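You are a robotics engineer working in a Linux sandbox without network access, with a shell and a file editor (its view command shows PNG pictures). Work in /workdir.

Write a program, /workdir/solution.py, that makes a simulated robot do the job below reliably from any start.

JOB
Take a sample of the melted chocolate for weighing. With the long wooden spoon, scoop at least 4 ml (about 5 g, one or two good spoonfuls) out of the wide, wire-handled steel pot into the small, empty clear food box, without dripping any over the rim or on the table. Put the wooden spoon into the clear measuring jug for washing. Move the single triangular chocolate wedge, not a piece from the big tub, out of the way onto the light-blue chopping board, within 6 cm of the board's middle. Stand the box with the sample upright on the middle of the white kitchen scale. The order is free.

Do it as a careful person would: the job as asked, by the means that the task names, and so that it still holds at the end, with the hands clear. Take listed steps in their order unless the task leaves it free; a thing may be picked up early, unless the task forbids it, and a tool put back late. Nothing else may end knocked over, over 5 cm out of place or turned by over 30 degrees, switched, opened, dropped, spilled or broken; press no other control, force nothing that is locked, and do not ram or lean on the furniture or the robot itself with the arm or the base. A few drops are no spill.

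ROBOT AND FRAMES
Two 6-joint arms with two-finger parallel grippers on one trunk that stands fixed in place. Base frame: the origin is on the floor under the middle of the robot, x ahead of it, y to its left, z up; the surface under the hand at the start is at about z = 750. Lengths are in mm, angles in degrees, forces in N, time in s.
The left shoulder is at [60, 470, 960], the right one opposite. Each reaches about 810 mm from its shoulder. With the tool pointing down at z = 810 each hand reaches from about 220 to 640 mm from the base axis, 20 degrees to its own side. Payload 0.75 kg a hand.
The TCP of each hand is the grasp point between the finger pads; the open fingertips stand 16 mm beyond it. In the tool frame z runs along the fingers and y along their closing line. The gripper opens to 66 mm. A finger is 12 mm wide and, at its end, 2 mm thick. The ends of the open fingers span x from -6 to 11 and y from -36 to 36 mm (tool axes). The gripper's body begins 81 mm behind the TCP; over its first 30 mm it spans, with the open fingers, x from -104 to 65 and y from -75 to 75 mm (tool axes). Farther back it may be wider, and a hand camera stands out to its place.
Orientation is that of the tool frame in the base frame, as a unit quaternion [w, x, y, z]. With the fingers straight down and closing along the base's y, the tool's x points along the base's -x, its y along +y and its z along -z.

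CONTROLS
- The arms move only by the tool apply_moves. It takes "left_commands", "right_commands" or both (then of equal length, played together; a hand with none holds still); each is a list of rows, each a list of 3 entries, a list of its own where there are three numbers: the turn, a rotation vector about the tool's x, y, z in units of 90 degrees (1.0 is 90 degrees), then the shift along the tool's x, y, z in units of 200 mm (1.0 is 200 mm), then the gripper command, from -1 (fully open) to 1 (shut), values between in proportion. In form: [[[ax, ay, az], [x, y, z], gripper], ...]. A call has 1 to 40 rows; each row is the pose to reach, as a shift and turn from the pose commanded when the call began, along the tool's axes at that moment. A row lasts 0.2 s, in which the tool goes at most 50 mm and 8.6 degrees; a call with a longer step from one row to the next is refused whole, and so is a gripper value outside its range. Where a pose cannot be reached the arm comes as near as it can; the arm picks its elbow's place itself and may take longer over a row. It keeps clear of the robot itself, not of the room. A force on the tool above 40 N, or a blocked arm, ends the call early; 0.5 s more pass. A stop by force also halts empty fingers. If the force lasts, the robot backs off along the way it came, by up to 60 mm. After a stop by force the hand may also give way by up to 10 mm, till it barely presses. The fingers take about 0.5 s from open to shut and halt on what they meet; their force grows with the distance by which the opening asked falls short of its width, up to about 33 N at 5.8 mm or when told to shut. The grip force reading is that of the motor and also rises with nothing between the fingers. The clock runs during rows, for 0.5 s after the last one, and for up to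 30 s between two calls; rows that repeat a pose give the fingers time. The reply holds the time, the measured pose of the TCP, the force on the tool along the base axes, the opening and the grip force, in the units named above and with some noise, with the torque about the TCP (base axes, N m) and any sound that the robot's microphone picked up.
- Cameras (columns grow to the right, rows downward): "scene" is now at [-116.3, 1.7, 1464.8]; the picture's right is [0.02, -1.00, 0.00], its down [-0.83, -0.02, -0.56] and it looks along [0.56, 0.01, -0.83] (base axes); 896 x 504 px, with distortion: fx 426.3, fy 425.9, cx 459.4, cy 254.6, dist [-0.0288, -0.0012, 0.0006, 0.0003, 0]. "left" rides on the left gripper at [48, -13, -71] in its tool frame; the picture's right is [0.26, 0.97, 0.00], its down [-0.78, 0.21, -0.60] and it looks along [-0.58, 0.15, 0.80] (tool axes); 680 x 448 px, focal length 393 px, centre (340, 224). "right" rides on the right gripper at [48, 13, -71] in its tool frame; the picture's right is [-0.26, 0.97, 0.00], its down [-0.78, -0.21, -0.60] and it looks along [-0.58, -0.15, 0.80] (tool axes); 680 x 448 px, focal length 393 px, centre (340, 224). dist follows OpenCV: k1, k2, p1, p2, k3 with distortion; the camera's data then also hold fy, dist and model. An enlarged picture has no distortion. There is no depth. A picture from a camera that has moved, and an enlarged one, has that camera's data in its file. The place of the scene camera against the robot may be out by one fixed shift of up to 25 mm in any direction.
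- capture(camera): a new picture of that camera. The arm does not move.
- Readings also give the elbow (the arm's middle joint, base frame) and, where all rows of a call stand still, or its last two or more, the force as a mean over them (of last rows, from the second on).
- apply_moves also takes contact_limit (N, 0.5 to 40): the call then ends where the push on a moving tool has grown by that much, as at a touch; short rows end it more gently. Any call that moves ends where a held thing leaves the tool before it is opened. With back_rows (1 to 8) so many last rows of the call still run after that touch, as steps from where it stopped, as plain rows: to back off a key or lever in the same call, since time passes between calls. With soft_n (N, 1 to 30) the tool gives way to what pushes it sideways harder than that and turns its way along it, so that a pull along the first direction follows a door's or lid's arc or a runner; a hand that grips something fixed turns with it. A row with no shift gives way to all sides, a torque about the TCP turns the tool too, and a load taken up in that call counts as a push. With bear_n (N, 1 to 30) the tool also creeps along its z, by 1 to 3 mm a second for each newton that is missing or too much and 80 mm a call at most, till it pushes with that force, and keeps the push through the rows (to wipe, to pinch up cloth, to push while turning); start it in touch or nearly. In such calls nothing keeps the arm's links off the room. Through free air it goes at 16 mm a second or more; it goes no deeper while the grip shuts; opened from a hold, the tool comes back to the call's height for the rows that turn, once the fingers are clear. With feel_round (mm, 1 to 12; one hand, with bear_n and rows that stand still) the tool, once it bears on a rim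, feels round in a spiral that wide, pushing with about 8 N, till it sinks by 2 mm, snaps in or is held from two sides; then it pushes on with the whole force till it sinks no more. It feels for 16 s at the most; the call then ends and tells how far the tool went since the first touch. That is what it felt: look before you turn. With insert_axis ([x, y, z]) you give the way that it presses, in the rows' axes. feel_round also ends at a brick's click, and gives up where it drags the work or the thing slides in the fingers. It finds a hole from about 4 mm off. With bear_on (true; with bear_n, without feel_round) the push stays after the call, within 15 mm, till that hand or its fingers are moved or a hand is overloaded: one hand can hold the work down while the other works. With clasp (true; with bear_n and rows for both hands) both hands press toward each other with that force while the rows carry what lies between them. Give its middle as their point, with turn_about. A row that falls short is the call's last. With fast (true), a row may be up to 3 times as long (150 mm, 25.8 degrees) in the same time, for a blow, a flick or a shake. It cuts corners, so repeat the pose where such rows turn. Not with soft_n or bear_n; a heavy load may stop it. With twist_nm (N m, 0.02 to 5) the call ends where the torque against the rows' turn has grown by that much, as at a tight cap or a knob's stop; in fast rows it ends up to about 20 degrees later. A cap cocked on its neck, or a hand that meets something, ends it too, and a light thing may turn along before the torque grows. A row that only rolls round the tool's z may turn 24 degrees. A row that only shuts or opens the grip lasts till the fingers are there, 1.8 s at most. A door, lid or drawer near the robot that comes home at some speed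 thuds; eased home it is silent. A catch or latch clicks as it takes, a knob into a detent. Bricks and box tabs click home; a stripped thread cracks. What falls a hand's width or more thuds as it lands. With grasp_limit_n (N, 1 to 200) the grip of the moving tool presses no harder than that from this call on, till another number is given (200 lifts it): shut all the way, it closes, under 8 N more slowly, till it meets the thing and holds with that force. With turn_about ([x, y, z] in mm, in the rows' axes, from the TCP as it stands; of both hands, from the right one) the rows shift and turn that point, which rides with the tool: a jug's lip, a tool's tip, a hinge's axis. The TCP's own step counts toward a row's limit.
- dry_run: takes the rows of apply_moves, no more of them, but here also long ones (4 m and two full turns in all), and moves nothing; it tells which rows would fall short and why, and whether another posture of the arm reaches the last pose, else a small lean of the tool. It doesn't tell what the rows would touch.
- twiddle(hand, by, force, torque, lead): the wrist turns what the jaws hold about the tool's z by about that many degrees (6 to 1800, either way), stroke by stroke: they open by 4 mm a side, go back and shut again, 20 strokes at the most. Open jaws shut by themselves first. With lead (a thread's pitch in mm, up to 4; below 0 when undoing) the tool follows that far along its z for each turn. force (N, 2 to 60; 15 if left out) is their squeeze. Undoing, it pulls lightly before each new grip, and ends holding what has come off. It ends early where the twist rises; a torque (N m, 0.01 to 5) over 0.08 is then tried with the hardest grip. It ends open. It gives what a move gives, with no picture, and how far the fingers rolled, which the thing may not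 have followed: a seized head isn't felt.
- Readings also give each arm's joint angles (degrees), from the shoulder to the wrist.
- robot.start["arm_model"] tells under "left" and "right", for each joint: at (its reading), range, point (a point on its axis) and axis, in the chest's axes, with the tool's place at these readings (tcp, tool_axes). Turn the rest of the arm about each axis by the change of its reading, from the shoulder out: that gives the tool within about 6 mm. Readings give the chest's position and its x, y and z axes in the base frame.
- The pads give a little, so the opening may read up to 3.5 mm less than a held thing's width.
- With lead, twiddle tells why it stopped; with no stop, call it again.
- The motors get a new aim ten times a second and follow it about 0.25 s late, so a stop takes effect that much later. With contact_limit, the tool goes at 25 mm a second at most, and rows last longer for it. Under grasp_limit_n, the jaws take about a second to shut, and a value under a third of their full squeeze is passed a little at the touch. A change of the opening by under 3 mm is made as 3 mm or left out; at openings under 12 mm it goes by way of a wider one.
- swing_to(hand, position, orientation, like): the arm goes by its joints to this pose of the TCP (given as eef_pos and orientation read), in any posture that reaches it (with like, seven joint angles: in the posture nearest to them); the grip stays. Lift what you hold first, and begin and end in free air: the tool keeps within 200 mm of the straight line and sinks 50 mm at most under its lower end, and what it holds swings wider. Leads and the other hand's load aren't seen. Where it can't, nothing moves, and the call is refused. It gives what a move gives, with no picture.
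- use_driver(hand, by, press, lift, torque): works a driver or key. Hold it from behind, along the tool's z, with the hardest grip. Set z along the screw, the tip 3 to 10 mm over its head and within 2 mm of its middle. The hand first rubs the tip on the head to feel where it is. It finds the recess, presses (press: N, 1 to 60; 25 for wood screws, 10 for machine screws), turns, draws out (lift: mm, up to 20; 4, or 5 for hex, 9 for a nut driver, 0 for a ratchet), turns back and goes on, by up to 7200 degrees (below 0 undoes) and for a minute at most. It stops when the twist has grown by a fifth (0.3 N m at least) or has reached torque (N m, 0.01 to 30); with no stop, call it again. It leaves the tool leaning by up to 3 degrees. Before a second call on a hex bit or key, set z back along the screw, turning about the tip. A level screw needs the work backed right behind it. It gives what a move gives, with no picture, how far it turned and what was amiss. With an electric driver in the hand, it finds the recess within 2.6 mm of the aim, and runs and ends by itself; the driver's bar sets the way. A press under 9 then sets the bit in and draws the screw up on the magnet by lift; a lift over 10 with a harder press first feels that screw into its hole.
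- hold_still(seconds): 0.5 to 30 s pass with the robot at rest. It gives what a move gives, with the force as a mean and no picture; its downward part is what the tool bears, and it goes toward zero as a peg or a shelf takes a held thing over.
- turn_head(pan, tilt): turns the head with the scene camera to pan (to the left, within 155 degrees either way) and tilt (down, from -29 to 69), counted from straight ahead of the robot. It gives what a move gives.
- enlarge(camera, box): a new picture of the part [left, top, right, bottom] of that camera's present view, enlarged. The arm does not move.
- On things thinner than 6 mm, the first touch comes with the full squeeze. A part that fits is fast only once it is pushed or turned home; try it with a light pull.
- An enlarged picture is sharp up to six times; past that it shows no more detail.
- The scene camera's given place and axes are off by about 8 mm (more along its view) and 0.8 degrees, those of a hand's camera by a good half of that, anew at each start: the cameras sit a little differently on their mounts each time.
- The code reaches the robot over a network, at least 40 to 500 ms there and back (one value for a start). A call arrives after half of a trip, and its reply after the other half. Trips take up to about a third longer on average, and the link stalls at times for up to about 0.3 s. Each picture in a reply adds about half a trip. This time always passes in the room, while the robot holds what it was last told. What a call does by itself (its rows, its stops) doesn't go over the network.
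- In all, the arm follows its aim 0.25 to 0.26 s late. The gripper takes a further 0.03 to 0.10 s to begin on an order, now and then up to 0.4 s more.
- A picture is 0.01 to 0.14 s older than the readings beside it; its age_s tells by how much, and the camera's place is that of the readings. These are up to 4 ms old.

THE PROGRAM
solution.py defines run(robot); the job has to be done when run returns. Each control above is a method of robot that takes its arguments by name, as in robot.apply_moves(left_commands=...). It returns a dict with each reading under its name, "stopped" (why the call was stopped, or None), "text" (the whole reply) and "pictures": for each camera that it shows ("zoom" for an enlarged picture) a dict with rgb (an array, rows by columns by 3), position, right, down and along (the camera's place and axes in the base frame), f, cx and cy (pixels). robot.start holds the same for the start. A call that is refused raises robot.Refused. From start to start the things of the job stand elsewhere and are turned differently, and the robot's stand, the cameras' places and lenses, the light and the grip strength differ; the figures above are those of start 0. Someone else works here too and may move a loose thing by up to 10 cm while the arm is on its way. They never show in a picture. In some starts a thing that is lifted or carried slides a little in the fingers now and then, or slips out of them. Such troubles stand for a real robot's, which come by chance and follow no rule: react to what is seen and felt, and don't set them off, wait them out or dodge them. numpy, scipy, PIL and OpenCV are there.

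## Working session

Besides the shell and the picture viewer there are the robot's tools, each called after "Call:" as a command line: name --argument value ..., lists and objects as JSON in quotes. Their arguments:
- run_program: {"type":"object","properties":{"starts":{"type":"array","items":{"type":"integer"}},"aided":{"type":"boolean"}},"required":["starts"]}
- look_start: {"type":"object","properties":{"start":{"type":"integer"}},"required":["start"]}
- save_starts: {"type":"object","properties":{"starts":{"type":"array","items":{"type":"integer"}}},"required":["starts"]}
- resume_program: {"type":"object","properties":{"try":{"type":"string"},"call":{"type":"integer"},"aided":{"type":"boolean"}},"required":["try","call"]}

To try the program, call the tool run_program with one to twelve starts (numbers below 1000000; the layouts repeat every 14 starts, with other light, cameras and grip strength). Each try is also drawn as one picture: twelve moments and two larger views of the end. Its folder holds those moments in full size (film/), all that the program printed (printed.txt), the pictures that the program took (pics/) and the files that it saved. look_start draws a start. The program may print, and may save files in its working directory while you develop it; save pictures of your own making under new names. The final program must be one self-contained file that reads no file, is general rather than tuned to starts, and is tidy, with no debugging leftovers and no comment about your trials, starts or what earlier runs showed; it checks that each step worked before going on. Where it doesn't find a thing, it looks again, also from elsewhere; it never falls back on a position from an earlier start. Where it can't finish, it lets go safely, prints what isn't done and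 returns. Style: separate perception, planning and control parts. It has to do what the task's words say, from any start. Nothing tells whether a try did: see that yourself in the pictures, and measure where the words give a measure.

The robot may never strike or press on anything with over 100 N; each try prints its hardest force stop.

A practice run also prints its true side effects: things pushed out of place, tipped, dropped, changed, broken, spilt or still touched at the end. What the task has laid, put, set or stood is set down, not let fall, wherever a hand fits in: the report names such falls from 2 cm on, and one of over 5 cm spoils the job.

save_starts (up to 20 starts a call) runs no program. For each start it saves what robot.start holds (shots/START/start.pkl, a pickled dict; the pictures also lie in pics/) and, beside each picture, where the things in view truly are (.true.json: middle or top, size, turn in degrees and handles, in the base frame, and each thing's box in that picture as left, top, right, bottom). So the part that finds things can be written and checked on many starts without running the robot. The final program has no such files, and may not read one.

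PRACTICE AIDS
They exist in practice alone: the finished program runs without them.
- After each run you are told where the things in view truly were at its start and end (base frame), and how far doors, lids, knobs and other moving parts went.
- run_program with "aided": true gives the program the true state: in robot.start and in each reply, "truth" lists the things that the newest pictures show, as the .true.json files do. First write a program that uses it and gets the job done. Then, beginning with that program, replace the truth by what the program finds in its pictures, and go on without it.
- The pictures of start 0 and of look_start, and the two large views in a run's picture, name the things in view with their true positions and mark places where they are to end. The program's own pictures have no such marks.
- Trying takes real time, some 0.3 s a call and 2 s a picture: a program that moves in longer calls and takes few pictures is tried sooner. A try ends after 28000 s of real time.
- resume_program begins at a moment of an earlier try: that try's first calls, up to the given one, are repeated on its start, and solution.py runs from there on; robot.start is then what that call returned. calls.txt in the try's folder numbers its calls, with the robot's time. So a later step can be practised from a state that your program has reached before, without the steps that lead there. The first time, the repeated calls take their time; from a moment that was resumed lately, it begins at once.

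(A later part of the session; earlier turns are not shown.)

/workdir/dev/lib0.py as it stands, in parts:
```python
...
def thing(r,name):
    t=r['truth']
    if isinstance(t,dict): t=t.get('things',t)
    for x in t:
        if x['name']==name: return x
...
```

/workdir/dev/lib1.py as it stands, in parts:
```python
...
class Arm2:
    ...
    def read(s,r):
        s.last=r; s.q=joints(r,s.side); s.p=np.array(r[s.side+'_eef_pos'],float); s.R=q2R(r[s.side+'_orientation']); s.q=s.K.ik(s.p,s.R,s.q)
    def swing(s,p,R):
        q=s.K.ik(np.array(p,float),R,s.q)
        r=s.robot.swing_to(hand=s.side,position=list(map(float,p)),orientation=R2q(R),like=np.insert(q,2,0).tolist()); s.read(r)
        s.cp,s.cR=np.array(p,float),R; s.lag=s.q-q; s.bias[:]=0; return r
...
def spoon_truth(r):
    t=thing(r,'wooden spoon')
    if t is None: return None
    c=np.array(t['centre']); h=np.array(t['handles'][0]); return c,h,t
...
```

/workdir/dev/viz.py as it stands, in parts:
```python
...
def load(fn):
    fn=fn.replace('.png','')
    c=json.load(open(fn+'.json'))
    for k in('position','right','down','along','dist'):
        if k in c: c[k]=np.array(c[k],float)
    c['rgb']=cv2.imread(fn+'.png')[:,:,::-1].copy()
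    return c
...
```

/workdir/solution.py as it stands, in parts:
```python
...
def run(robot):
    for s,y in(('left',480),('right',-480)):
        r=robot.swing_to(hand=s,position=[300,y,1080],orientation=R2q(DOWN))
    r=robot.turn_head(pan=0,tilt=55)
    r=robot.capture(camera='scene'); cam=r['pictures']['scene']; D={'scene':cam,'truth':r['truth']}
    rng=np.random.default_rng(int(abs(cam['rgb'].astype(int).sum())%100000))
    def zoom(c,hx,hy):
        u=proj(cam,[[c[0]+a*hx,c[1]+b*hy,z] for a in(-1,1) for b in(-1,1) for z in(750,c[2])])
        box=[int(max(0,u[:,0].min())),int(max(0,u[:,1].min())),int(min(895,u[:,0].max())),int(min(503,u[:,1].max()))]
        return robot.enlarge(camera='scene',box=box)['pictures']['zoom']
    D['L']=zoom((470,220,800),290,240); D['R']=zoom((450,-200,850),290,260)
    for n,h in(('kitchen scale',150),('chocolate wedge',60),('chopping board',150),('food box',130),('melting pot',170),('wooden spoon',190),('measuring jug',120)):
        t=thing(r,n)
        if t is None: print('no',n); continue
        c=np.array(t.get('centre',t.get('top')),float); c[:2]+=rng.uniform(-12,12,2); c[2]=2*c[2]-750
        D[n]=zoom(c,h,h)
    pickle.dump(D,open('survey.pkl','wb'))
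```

View /tmp/m.png

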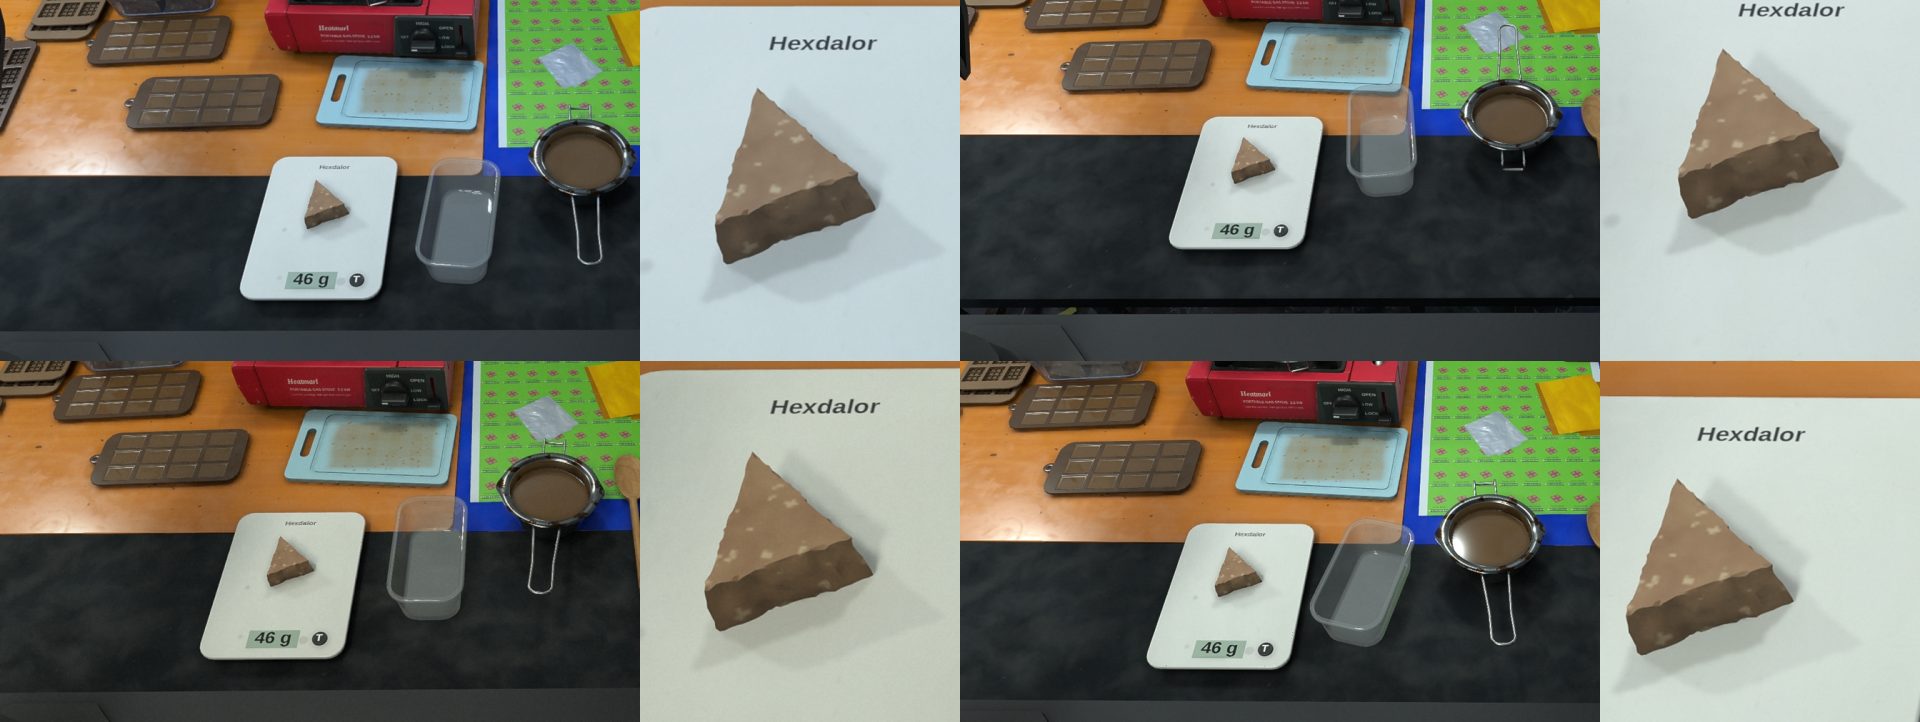

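```bash
mkdir -p /workdir/src; cd /workdir; cat > src/a_base.py <<'E'
"""Takes a sample of melted chocolate for weighing.

Parts: geometry, perception, planning, control, the job. Lengths are in mm, angles in degrees.
"""
from dataclasses import dataclass, replace

import cv2
import numpy as np
from scipy.optimize import least_squares
from scipy.spatial.transform import Rotation

# ----------------------------------------------------------------------------------------------
# Geometry
# ----------------------------------------------------------------------------------------------

TABLE = 750.0
UP = np.array([0.0, 0.0, 1.0])
FINGERS_DOWN = np.diag([-1.0, 1.0, -1.0])


class Trouble(Exception):
    """A step did not work."""


def turn(axis, angle):
    """Rotation matrices about the axis 0, 1 or 2, for one angle or an array of them."""
    angle = np.radians(np.asarray(angle, float))
    i, j = (axis + 1) % 3, (axis + 2) % 3
    out = np.zeros(angle.shape + (3, 3))
    out[..., axis, axis] = 1
    out[..., i, i] = out[..., j, j] = np.cos(angle)
    out[..., j, i] = np.sin(angle)
    out[..., i, j] = -np.sin(angle)
    return out


def attitude(yaw, pitch=0.0, roll=0.0):
    """Axes turned by yaw about z, then nose down by pitch, then by roll about the nose."""
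    return turn(2, yaw) @ turn(1, pitch) @ turn(0, roll)


def from_rotvec(vector):
    return Rotation.from_rotvec(vector, degrees=True).as_matrix()


def to_rotvec(axes):
    return Rotation.from_matrix(axes).as_rotvec(degrees=True)


def wrap(angle):
    return (angle + 180.0) % 360.0 - 180.0


def heading(vector):
    return float(np.degrees(np.arctan2(vector[1], vector[0])))


def unit(vectors):
    return vectors / (np.linalg.norm(vectors, axis=-1, keepdims=True) + 1e-9)


@dataclass(frozen=True)
class Pose:
    """A frame: its origin and, as columns, its axes. Both may be stacks of many."""
    at: np.ndarray
    axes: np.ndarray

    def __matmul__(self, inner):
        return Pose(self.at + (self.axes @ inner.at[..., None])[..., 0], self.axes @ inner.axes)

    def inverse(self):
        back = np.swapaxes(self.axes, -1, -2)
        return Pose(-(back @ self.at[..., None])[..., 0], back)

    def place(self, points):
        """Points of this frame (N by 3) in the outer frame."""
        return np.asarray(points, float) @ np.swapaxes(self.axes, -1, -2) + self.at[..., None, :]

    def point(self, x, y, z):
        return self.at + self.axes @ np.array([x, y, z], float)

    def moved(self, shift):
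        return Pose(self.at + shift, self.axes)

    def toward(self, other, part):
        spin = from_rotvec(part * to_rotvec(self.axes.T @ other.axes))
        return Pose(self.at + part * (other.at - self.at), self.axes @ spin)

    def gap(self, other):
        """Distance and angle to the other pose."""
        return (float(np.linalg.norm(other.at - self.at)),
                float(np.linalg.norm(to_rotvec(self.axes.T @ other.axes))))

    @property
    def yaw(self):
        return heading(self.axes[:, 0])

    @property
    def pitch(self):
        return float(-np.degrees(np.arcsin(self.axes[2, 0])))


def standing(x, y, yaw, z=TABLE):
    """The pose of a thing that stands level."""
    return Pose(np.stack(np.broadcast_arrays(x, y, z), -1).astype(float), turn(2, yaw))


E
cat > src/b_see.py <<'E'
# ----------------------------------------------------------------------------------------------
# Perception: the things' outlines are fitted to the edges in the pictures
# ----------------------------------------------------------------------------------------------

def strokes(corners, z, closed=True, step=4.0):
    """Short pieces (N, 2, 3) along a polygon at the height z."""
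    corners = np.asarray(corners, float)
    if closed:
        corners = np.vstack([corners, corners[:1]])
    run = np.r_[0, np.cumsum(np.linalg.norm(np.diff(corners, axis=0), axis=1))]
    marks = np.linspace(0, run[-1], max(2, int(run[-1] / step) + 1))
    line = np.stack([np.interp(marks, run, corners[:, 0]), np.interp(marks, run, corners[:, 1]),
                     np.full(len(marks), float(z))], 1)
    return np.stack([line[:-1], line[1:]], 1)


def arc(radius, first=0.0, last=360.0, centre=(0.0, 0.0)):
    angles = np.radians(np.linspace(first, last, 2 + int(abs(last - first) / 6)))
    return np.stack([np.cos(angles), np.sin(angles)], 1) * radius + centre


def rounded(length, width, radius, centre=(0.0, 0.0)):
    inner = np.array([length, width]) / 2 - radius
    signs = ((1, 1), (-1, 1), (-1, -1), (1, -1))
    return np.vstack([arc(radius, 90 * k, 90 * k + 90, inner * sign + centre) for k, sign in enumerate(signs)])


def mirrored(corners, z, step=4.0):
    """An open line and its mirror image across the x axis."""
    corners = np.asarray(corners, float)
    return np.vstack([strokes(corners, z, False, step), strokes(corners * [1, -1], z, False, step)])


@dataclass(frozen=True)
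class Shape:
    """A thing's edges in its own frame, whose origin lies on what the thing stands on."""
    name: str
    edges: np.ndarray
    period: float
    least_score: float

    @property
    def radius(self):
        return float(np.linalg.norm(self.edges[..., :2], axis=-1).max())


def shape(name, period, least_score, *parts):
    return Shape(name, np.vstack(parts), period, least_score)


SCALE_TOP, BOARD_TOP, WEDGE_TOP, BOX_RIM, POT_RIM, JUG_RIM = 18.0, 8.0, 23.0, 60.0, 57.0, 144.0
WEDGE_CORNERS = np.array([[33.0, 12.7], [-27.0, 16.7], [-6.0, -29.4]])
SPOON_LENGTH, SPOON_BOWL = 299.0, 85.0

SCALE = shape("kitchen scale", 360, 0.5,
              strokes(rounded(220, 170, 14), SCALE_TOP),
              strokes(rounded(28, 60, 1, (-86, 5)), SCALE_TOP),
              strokes(arc(9.5, centre=(-86, -55)), SCALE_TOP + 2))
BOARD = shape("chopping board", 360, 0.5,
              strokes(rounded(146, 236, 14, (0, 12)), BOARD_TOP),
              strokes(rounded(60, 16, 7.9, (0, 112)), BOARD_TOP))
BOX = shape("food box", 180, 0.5,
            strokes(rounded(162, 90, 25), BOX_RIM),
            strokes(rounded(153, 81, 21), BOX_RIM),
            strokes(rounded(143, 72, 20), 1))
POT = shape("melting pot", 360, 0.5,
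            strokes(arc(65.5), POT_RIM),
            strokes(arc(54), POT_RIM - 4),
            mirrored([[70, 13], [155, 14], [166, 9], [170, 0]], 66))
JUG = shape("measuring jug", 360, 0.5,
            strokes(arc(59.5, -155, 155), JUG_RIM, False),
            mirrored([[-54, 25], [-71, 0]], JUG_RIM),
            mirrored([[60, 10], [92, 10]], JUG_RIM),
            strokes(arc(49), 2))
SPOON = shape("wooden spoon", 360, 0.5,
              strokes(arc(np.array([42.5, 23.5]), -160, 160, (107, 0)), 13, False),
              mirrored([[60, 5.8], [-146, 6.5], [-149.5, 0]], 6))
WEDGE = shape("chocolate wedge", 360, 0.5,
              strokes(WEDGE_CORNERS, WEDGE_TOP, step=2))


def edge_field(rgb, noise=2.5):
    """Each pixel's edge as (cos, sin) of twice its direction, scaled by its local contrast."""
    smooth = cv2.GaussianBlur(rgb, (0, 0), 1.0)
    gx = cv2.Sobel(smooth, cv2.CV_32F, 1, 0, scale=1 / 8)
    gy = cv2.Sobel(smooth, cv2.CV_32F, 0, 1, scale=1 / 8)
    xx, yy, xy = (gx * gx).sum(2), (gy * gy).sum(2), (gx * gy).sum(2)
    around = cv2.GaussianBlur(xx + yy, (0, 0), 2.5)
    return np.dstack([yy - xx, -2 * xy]) / (0.5 * (xx + yy + around) + noise ** 2)[..., None]


def doubled(vectors):
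    x, y = vectors[..., 0], vectors[..., 1]
    return np.stack([x * x - y * y, 2 * x * y], -1) / (x * x + y * y + 1e-9)[..., None]


def sample(image, pixels):
    flat = pixels.reshape(-1, pixels.shape[-2], 2).astype(np.float32)
    return cv2.remap(image, flat, None, cv2.INTER_LINEAR).reshape(pixels.shape[:-1] + image.shape[2:])


class View:
    """A picture and its camera, whose frame has x to the picture's right and z along the view."""

    def __init__(self, picture):
        self.rgb = np.asarray(picture["rgb"], np.float32)[..., :3]
        self.camera = Pose(np.array(picture["position"], float),
                           np.array([picture["right"], picture["down"], picture["along"]], float).T)
        self.focal = np.array([picture["f"], picture.get("fy", picture["f"])], float)
        self.centre = np.array([picture["cx"], picture["cy"]], float)
        self.radial = np.array(picture.get("dist", (0.0, 0.0))[:2], float)
        self.size = np.array(self.rgb.shape[1::-1])
        self.fields = {}

    def project(self, points, camera=None):
        camera = camera or self.camera
        local = (points - camera.at) @ camera.axes
        flat = local[..., :2] / np.maximum(local[..., 2:], 1.0)
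        if self.radial.any():
            square = np.minimum((flat ** 2).sum(-1, keepdims=True), 3.0)
            flat = flat * (1 + self.radial[0] * square + self.radial[1] * square ** 2)
        return self.centre + self.focal * flat

    def shows(self, pixels):
        return ((pixels >= 0) & (pixels < self.size - 1)).all(-1)

    def pixel_size(self, point):
        return float(np.linalg.norm(point - self.camera.at) / self.focal[0])

    def field(self, blur):
        blur = round(blur * 2) / 2
        if blur not in self.fields:
            self.fields[blur] = (edge_field(self.rgb) if blur == 0
                                 else cv2.GaussianBlur(self.field(0), (0, 0), blur))
        return self.fields[blur]

    def support(self, pieces, blur=0.0):
        """How well the picture's edges follow each of the pieces (..., N, 2, 3)."""
        ends = self.project(pieces)
        found = sample(self.field(blur), ends.mean(-2))
        return (found * doubled(ends[..., 1, :] - ends[..., 0, :])).sum(-1)

    def from_above(self, centre, reach, z, step):
        """The plane at the height z around the centre; columns grow with x and rows with y."""
        xs, ys = (c + np.arange(-r, r + step / 2, step) for c, r in zip(centre, reach))
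        x, y = np.meshgrid(xs, ys)
        pixels = self.project(np.dstack([x, y, np.full(x.shape, z)])).astype(np.float32)
        return cv2.remap(self.rgb, pixels, None, cv2.INTER_LINEAR, borderMode=cv2.BORDER_REPLICATE), pixels


def placed(edges, pose):
    points = pose.place(edges.reshape(-1, 3))
    return points.reshape(points.shape[:-2] + edges.shape)


def climb(merit, first, spread, rounds=10, count=120):
    """Cross-entropy search; merit(candidates, narrowing) rates a batch of parameter vectors."""
    rng = np.random.default_rng(0)
    mean, cover = np.array(first, float), np.diag(np.square(spread, dtype=float))
    for k in range(rounds):
        draws = rng.multivariate_normal(np.zeros(len(mean)), cover, count // 2, method="cholesky")
        batch = mean + np.vstack([draws, -draws])
        best = batch[np.argsort(merit(batch, 0.7 ** k))[-count // 6:]]
        cover = 0.7 * np.cov(best.T) + 0.3 * cover
        mean = best.mean(0)
    return mean


def candidates(view, thing, centre, reach, floor, count=6, cell=3.0):
    """The likeliest places (x, y, yaw) of a thing's middle within the reach around the centre."""
    half = int(thing.radius / cell) + 2
    cells = np.ceil(np.asarray(reach) / cell).astype(int) + half
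    middles, runs = thing.edges.mean(1), thing.edges[:, 1] - thing.edges[:, 0]
    levels = np.round(middles[:, 2] / 6)
    layers = []
    for level in np.unique(levels):
        own = levels == level
        plan, pixels = view.from_above(centre, cells * cell, floor + middles[own, 2].mean(), cell / 3)
        field = edge_field(plan) * view.shows(pixels)[..., None]
        layers.append((own, cv2.split(cv2.GaussianBlur(field, (0, 0), 2.0)[::3, ::3].astype(np.float32))))
    best = best_yaw = None
    for yaw in np.arange(0, thing.period, min(8.0, np.degrees(1.5 * cell / thing.radius))):
        spin = turn(2, yaw).T
        spots = np.round((middles @ spin)[:, :2] / cell).astype(int) + half
        weights = doubled(runs @ spin)
        total = 0
        for own, channels in layers:
            for k, channel in enumerate(channels):
                kernel = np.zeros((2 * half + 1,) * 2, np.float32)
                np.add.at(kernel, (spots[own, 1], spots[own, 0]), weights[own, k])
                total = total + cv2.matchTemplate(channel, kernel, cv2.TM_CCORR)
        if best is None:
            best, best_yaw = total, np.zeros(total.shape)
        best_yaw[total > best] = yaw
        best = np.maximum(best, total)
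    rows, columns = np.nonzero(best == cv2.dilate(best, np.ones((7, 7), np.uint8)))
    order = np.argsort(-best[rows, columns])[:count]
    corner = np.asarray(centre[:2]) - (cells - half) * cell
    return [(corner[0] + cell * c, corner[1] + cell * r, best_yaw[r, c])
            for r, c in zip(rows[order], columns[order])]


def settle_outline(view, thing, guess, floor, spread=3.0):
    """Fits (x, y, yaw) near the guess. Returns the pose and its score."""
    blur = spread / view.pixel_size(np.array([guess[0], guess[1], floor]))

    def merit(batch, narrowing):
        poses = standing(batch[:, 0], batch[:, 1], batch[:, 2], floor)
        return view.support(placed(thing.edges, poses), 0.6 * blur * narrowing).mean(-1)

    best = climb(merit, guess, [spread, spread, np.degrees(spread / thing.radius)], 7, 60)
    return standing(*best, floor), float(merit(best[None], 0.0)[0])


def search(view, thing, centre, reach, floor=TABLE):
    """The best fit of a thing within the reach around the centre: its pose and its score."""
    fits = [settle_outline(view, thing, guess, floor) for guess in candidates(view, thing, centre, reach, floor)]
    if thing.period == 360:
        best = max(fits, key=lambda fit: fit[1])[0]
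        fits.append(settle_outline(view, thing, (*best.at[:2], best.yaw + 180), floor))
    return sorted(fits, key=lambda fit: -fit[1])


E
cat > dev/ps.py <<'E'
import sys,pickle,time,glob
for f in('a_base','b_see'): exec(open(f'/workdir/src/{f}.py').read())
np.set_printoptions(precision=1,suppress=True,linewidth=200)
SH=dict(scale=SCALE,board=BOARD,box=BOX,pot=POT,jug=JUG,spoon=SPOON,wedge=WEDGE)
def true_pose(truth,sh):
    for t in truth:
        if t['name']==sh.name and not(sh is BOARD and 'top' not in t):
            c=np.array(t.get('centre',t.get('top')),float); y=t['yaw']; z=TABLE
            if sh in (None,): pass
            if sh is SCALE or sh is BOARD or sh is WEDGE: y+=90
            if sh is POT: c=c+turn(2,y)@[0,37,0]; y-=90
            if sh is JUG: c=c+turn(2,y)@[-15,0,0]
            if sh is WEDGE: c=c+turn(2,y)@[-3,7.3,0]; z=t['foot_top_z'][0]
            return standing(c[0],c[1],y,z)
def draw(view,pieces,im=None,col=(255,0,255),s=1):
    im=view.rgb.astype(np.uint8).copy() if im is None else im
    for p in view.project(pieces).mean(-2): cv2.circle(im,(int((p[0]*s+(s-1)/2)*16),int((p[1]*s+(s-1)/2)*16)),12,col,-1,cv2.LINE_AA,4)
    return im
def save(fn,im): cv2.imwrite(fn,np.ascontiguousarray(im[:,:,::-1]).astype(np.uint8))
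def survey(s): return pickle.load(open(glob.glob(f'/workdir/runs/*_start{s}/survey.pkl')[0],'rb'))
E
sed -i 's/^@dataclass(frozen=True)/@dataclass(frozen=True, eq=False)/' src/a_base.py src/b_see.py
cat > dev/t1.py <<'E'
exec(open('/workdir/dev/ps.py').read())
for s in range(14,26):
    D=survey(s); V={k:View(D[k]) for k in'LR'}; o=[]; t0=time.time()
    for n,sh in SH.items():
        T=true_pose(D['truth'],sh); L=n in('scale','board','wedge','box')
        f=search(V['L' if L else 'R'],sh,(450,200) if L else (420,-200),(260,220),T.at[2])
        p=f[0][0]; sec=max([x[1] for x in f if np.linalg.norm(x[0].at-p.at)>15]+[0])
        o.append(f"{n} {p.at[0]-T.at[0]:4.0f}{p.at[1]-T.at[1]:4.0f}{wrap((p.yaw-T.yaw)*360/sh.period)*sh.period/360:5.0f} {f[0][1]:.2f}/{sec:.2f}")
    print(s,'|'.join(o),round(time.time()-t0))
E
python3 dev/t1.py
```

```text
14 scale   -1   7    0 1.14/0.74|board   -0   9   -0 1.31/1.23|box    1   6    0 0.90/0.60|pot    3   7   -0 0.81/0.40|jug    2   6    5 0.83/0.39|spoon    0   7    0 1.28/0.87|wedge    0   7    1 1.27/0.74 5
15 scale   22  15    1 0.95/0.70|board   28  18   -0 1.14/1.04|box   24  14    0 0.83/0.49|pot   23  13    1 0.79/0.34|jug   25  12    4 0.75/0.40|spoon   23  14    0 1.30/0.83|wedge   23  15    1 1.28/0.77 4
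16 scale    0  -1    1 0.96/0.66|board    5  -0    0 1.23/1.12|box    2  -5    1 1.00/0.67|pot    5  -6    2 0.82/0.39|jug    8 -11    5 0.72/0.41|spoon    5  -7    1 1.29/0.88|wedge    2  -1    1 1.27/0.74 4
17 scale   -2   8   -0 0.77/0.68|board   -0   5   -1 1.20/1.08|box   -4   5   -1 0.95/0.59|pot   -1   1   -1 0.83/0.39|jug   -7  -3    5 0.74/0.47|spoon   -8   1   -0 1.31/0.87|wedge   -0   8   -0 1.28/0.76 4
18 scale    0  -9   -0 1.10/0.67|board    3 -11   -1 1.30/1.20|box   -0 -10   -0 1.04/0.51|pot   -0 -13    0 0.81/0.38|jug    2 -16    4 0.77/0.40|spoon   -1 -12   -0 1.29/0.87|wedge    1  -9    0 1.27/0.74 4
19 scale    2   1    1 0.66/0.64|board   14   6   -0 0.84/0.75|box    6  -0    0 0.80/0.55|pot   18  -5    1 0.78/0.36|jug   15 -17   -4 0.55/0.42|spoon   14  -8   -0 1.25/0.87|wedge    8   4    1 1.21/0.72 4
20 scale   -4   5    0 0.89/0.68|board    0   5   -0 1.23/1.11|box   -2   2    1 0.86/0.58|pot   -1  -0    1 0.83/0.37|jug    0  -4    4 0.73/0.42|spoon   -1  -5    0 1.14/0.88|wedge   -2   5    1 1.27/0.75 4
21 scale  258 -70  -93 0.68/0.66|board   21   3   -0 0.81/0.73|box   13   1   -1 0.82/0.44|pot   19  -5    1 0.79/0.33|jug   15 -15    3 0.57/0.47|spoon   14 -14   -0 1.14/0.87|wedge   15   4    0 1.23/0.71 4
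22 scale  271 -67  -94 0.71/0.66|board   36   6   -1 0.92/0.77|box   27   2   -0 0.84/0.58|pot   32  -2    0 0.85/0.32|jug   29 -11   -4 0.67/0.36|spoon   28  -5   -0 1.28/0.86|wedge   31   7    0 1.27/0.71 4
23 scale   -5  -4   -1 0.97/0.68|board  -13  -7   -2 0.96/0.86|box   -4  -2   -1 0.95/0.59|pot  -12   1    0 0.72/0.39|jug  -15   5    4 0.79/0.44|spoon  -17   3   -0 1.23/0.82|wedge   -4  -4   -0 1.26/0.76 4
24 scale   21   8    1 1.07/0.77|board   26  11    1 1.31/1.19|box   24   7    1 1.01/0.54|pot   34   6    2 0.81/0.35|jug   35   0    5 0.76/0.41|spoon   29   4    1 1.31/0.88|wedge   23   9    1 1.27/0.72 4
25 scale  -12  16   -0 1.02/0.60|board  -12  14   -1 1.31/1.20|box  -11  14   -1 0.97/0.52|pot  -10  11   -2 0.78/0.42|jug  -13  10    5 0.86/0.38|spoon  -16  12    0 1.30/0.86|wedge  -10  16    0 1.25/0.83 4
```

```bash
cd /workdir; cat > dev/t2.py <<'E'
exec(open('/workdir/dev/ps.py').read())
cal={}
def adjcam(c,x): return Pose(c.at+x[:3],from_rotvec(x[3:])@c.axes)
for s in range(14,26):
    D=survey(s); P=[];U=[];V={}
    for n,sh in SH.items():
        v=V[n]=View(D[sh.name]); T=true_pose(D['truth'],sh)
        if n in('scale','board'): continue
        p=search(v,sh,T.at[:2],(45,45),T.at[2])[0][0]
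        e=sh.edges.mean((0,1)); 
        P.append(T.point(*e)); U.append(View(D['scene']).project(p.point(*e)))
    sc=View(D['scene']); P=np.array(P);U=np.array(U)
    x=least_squares(lambda x:np.r_[(sc.project(P,adjcam(sc.camera,x))-U).ravel()/0.5,x[:3]/15,x[3:]/0.8],np.zeros(6)).x
    c0=sc.camera
    # refine on all edges
    E={n:placed(sh.edges,true_pose(D['truth'],sh)) for n,sh in SH.items()}
    piv=np.array([430,0,780.])
    def cam(d):
        c=adjcam(c0,x); R=from_rotvec(d[3:]); return Pose(piv+R@(c.at-piv)+d[:3],R@c.axes)
    def merit(B,nar):
        out=[]
        for d in B:
            c=cam(d); t=0
            for n,v in V.items():
                v.camera=c; t+=v.support(E[n],3*nar).mean()
            out.append(t)
        return np.array(out)
    d=climb(merit,np.zeros(6),[3,3,4,.4,.4,.2],12,90); c=cam(d); cal[s]=(c.at,c.axes)
    print(s,c.at-c0.at,to_rotvec(c.axes@c0.axes.T).round(2).tolist(),merit([d],0).round(2))
pickle.dump(cal,open('dev/cal.pkl','wb'))
E
python3 dev/t2.py
cat > dev/t3.py <<'E'
exec(open('/workdir/dev/ps.py').read())
cal=pickle.load(open('dev/cal.pkl','rb'))
def avg(sh,z,x0,x1,y0,y1,st):
    acc=0;n=0
    for s,c in cal.items():
        D=survey(s); v=View(D[sh.name]); v.camera=Pose(*c); T=true_pose(D['truth'],sh)
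        X,Y=np.meshgrid(np.arange(x0,x1,st),np.arange(y1,y0,-st))
        u=v.project(T.place(np.stack([X.ravel(),Y.ravel(),np.full(X.size,z)],1))).reshape(X.shape+(2,)).astype(np.float32)
        im=cv2.remap(v.rgb,u,None,cv2.INTER_LINEAR); acc=acc+np.linalg.norm(edge_field(im),axis=2); n+=1
    im=np.repeat(np.clip(acc/n*170,0,255)[...,None],3,2).astype(np.uint8)
    for p in sh.edges.mean(1):
        if abs(p[2]-z)<6: cv2.circle(im,(int((p[0]-x0)/st*16),int((y1-p[1])/st*16)),14,(255,0,0),-1,cv2.LINE_AA,4)
    return im
ims=[avg(SCALE,18,-125,125,-100,100,.4),avg(BOARD,8,-90,90,-120,140,.52),avg(BOX,60,-95,95,-55,55,.3)[:500],avg(BOX,1,-95,95,-55,55,.3),avg(POT,57,-100,180,-80,80,.4),avg(JUG,144,-85,105,-75,75,.35),avg(JUG,2,-70,70,-70,70,.35),avg(SPOON,10,-160,160,-35,35,.3),avg(WEDGE,23,-45,45,-45,30,.2)]
W=1900;out=np.zeros((1400,W,3),np.uint8);x=y=h=0
for im in ims:
    if x+im.shape[1]>W: x=0;y+=h;h=0
    out[y:y+im.shape[0],x:x+im.shape[1]]=im[:1400-y]; x+=im.shape[1]+4;h=max(h,im.shape[0]+4)
save('/tmp/m.png',out[:y+h])
E
python3 dev/t3.py
```

```text
14 [-4.2 -2.  -1.8] [-0.11, -0.23, -0.41] [6.4]
15 [-13.5  -0.2   6.8] [-0.67, 0.73, -0.52] [6.3]
16 [ 1.7 11.1 -9.1] [-0.1, -0.08, -0.54] [6.4]
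17 [  5.9  -3.7 -13.5] [-0.23, -0.4, 0.34] [6.2]
18 [ 5.7  4.6 -3.2] [0.23, 0.17, 0.43] [6.4]
19 [  5.5   2.8 -19.3] [0.35, 0.09, -0.32] [5.8]
20 [ 5.3  5.9 -9.8] [-0.14, -0.14, -0.51] [6.1]
21 [ -1.9  -2.7 -17.4] [0.4, 0.06, 0.14] [5.6]
22 [-14.5  -2.1 -14.6] [-0.05, 0.1, 0.33] [6.1]
23 [-6.8  3.2  5.5] [-0.51, -0.58, 0.4] [6.3]
24 [-17.9  -7.6  -4.3] [0.59, 0.36, -0.62] [6.]
25 [  6.4 -12.  -11.9] [-0.16, -0.75, 0.11] [6.3]
```

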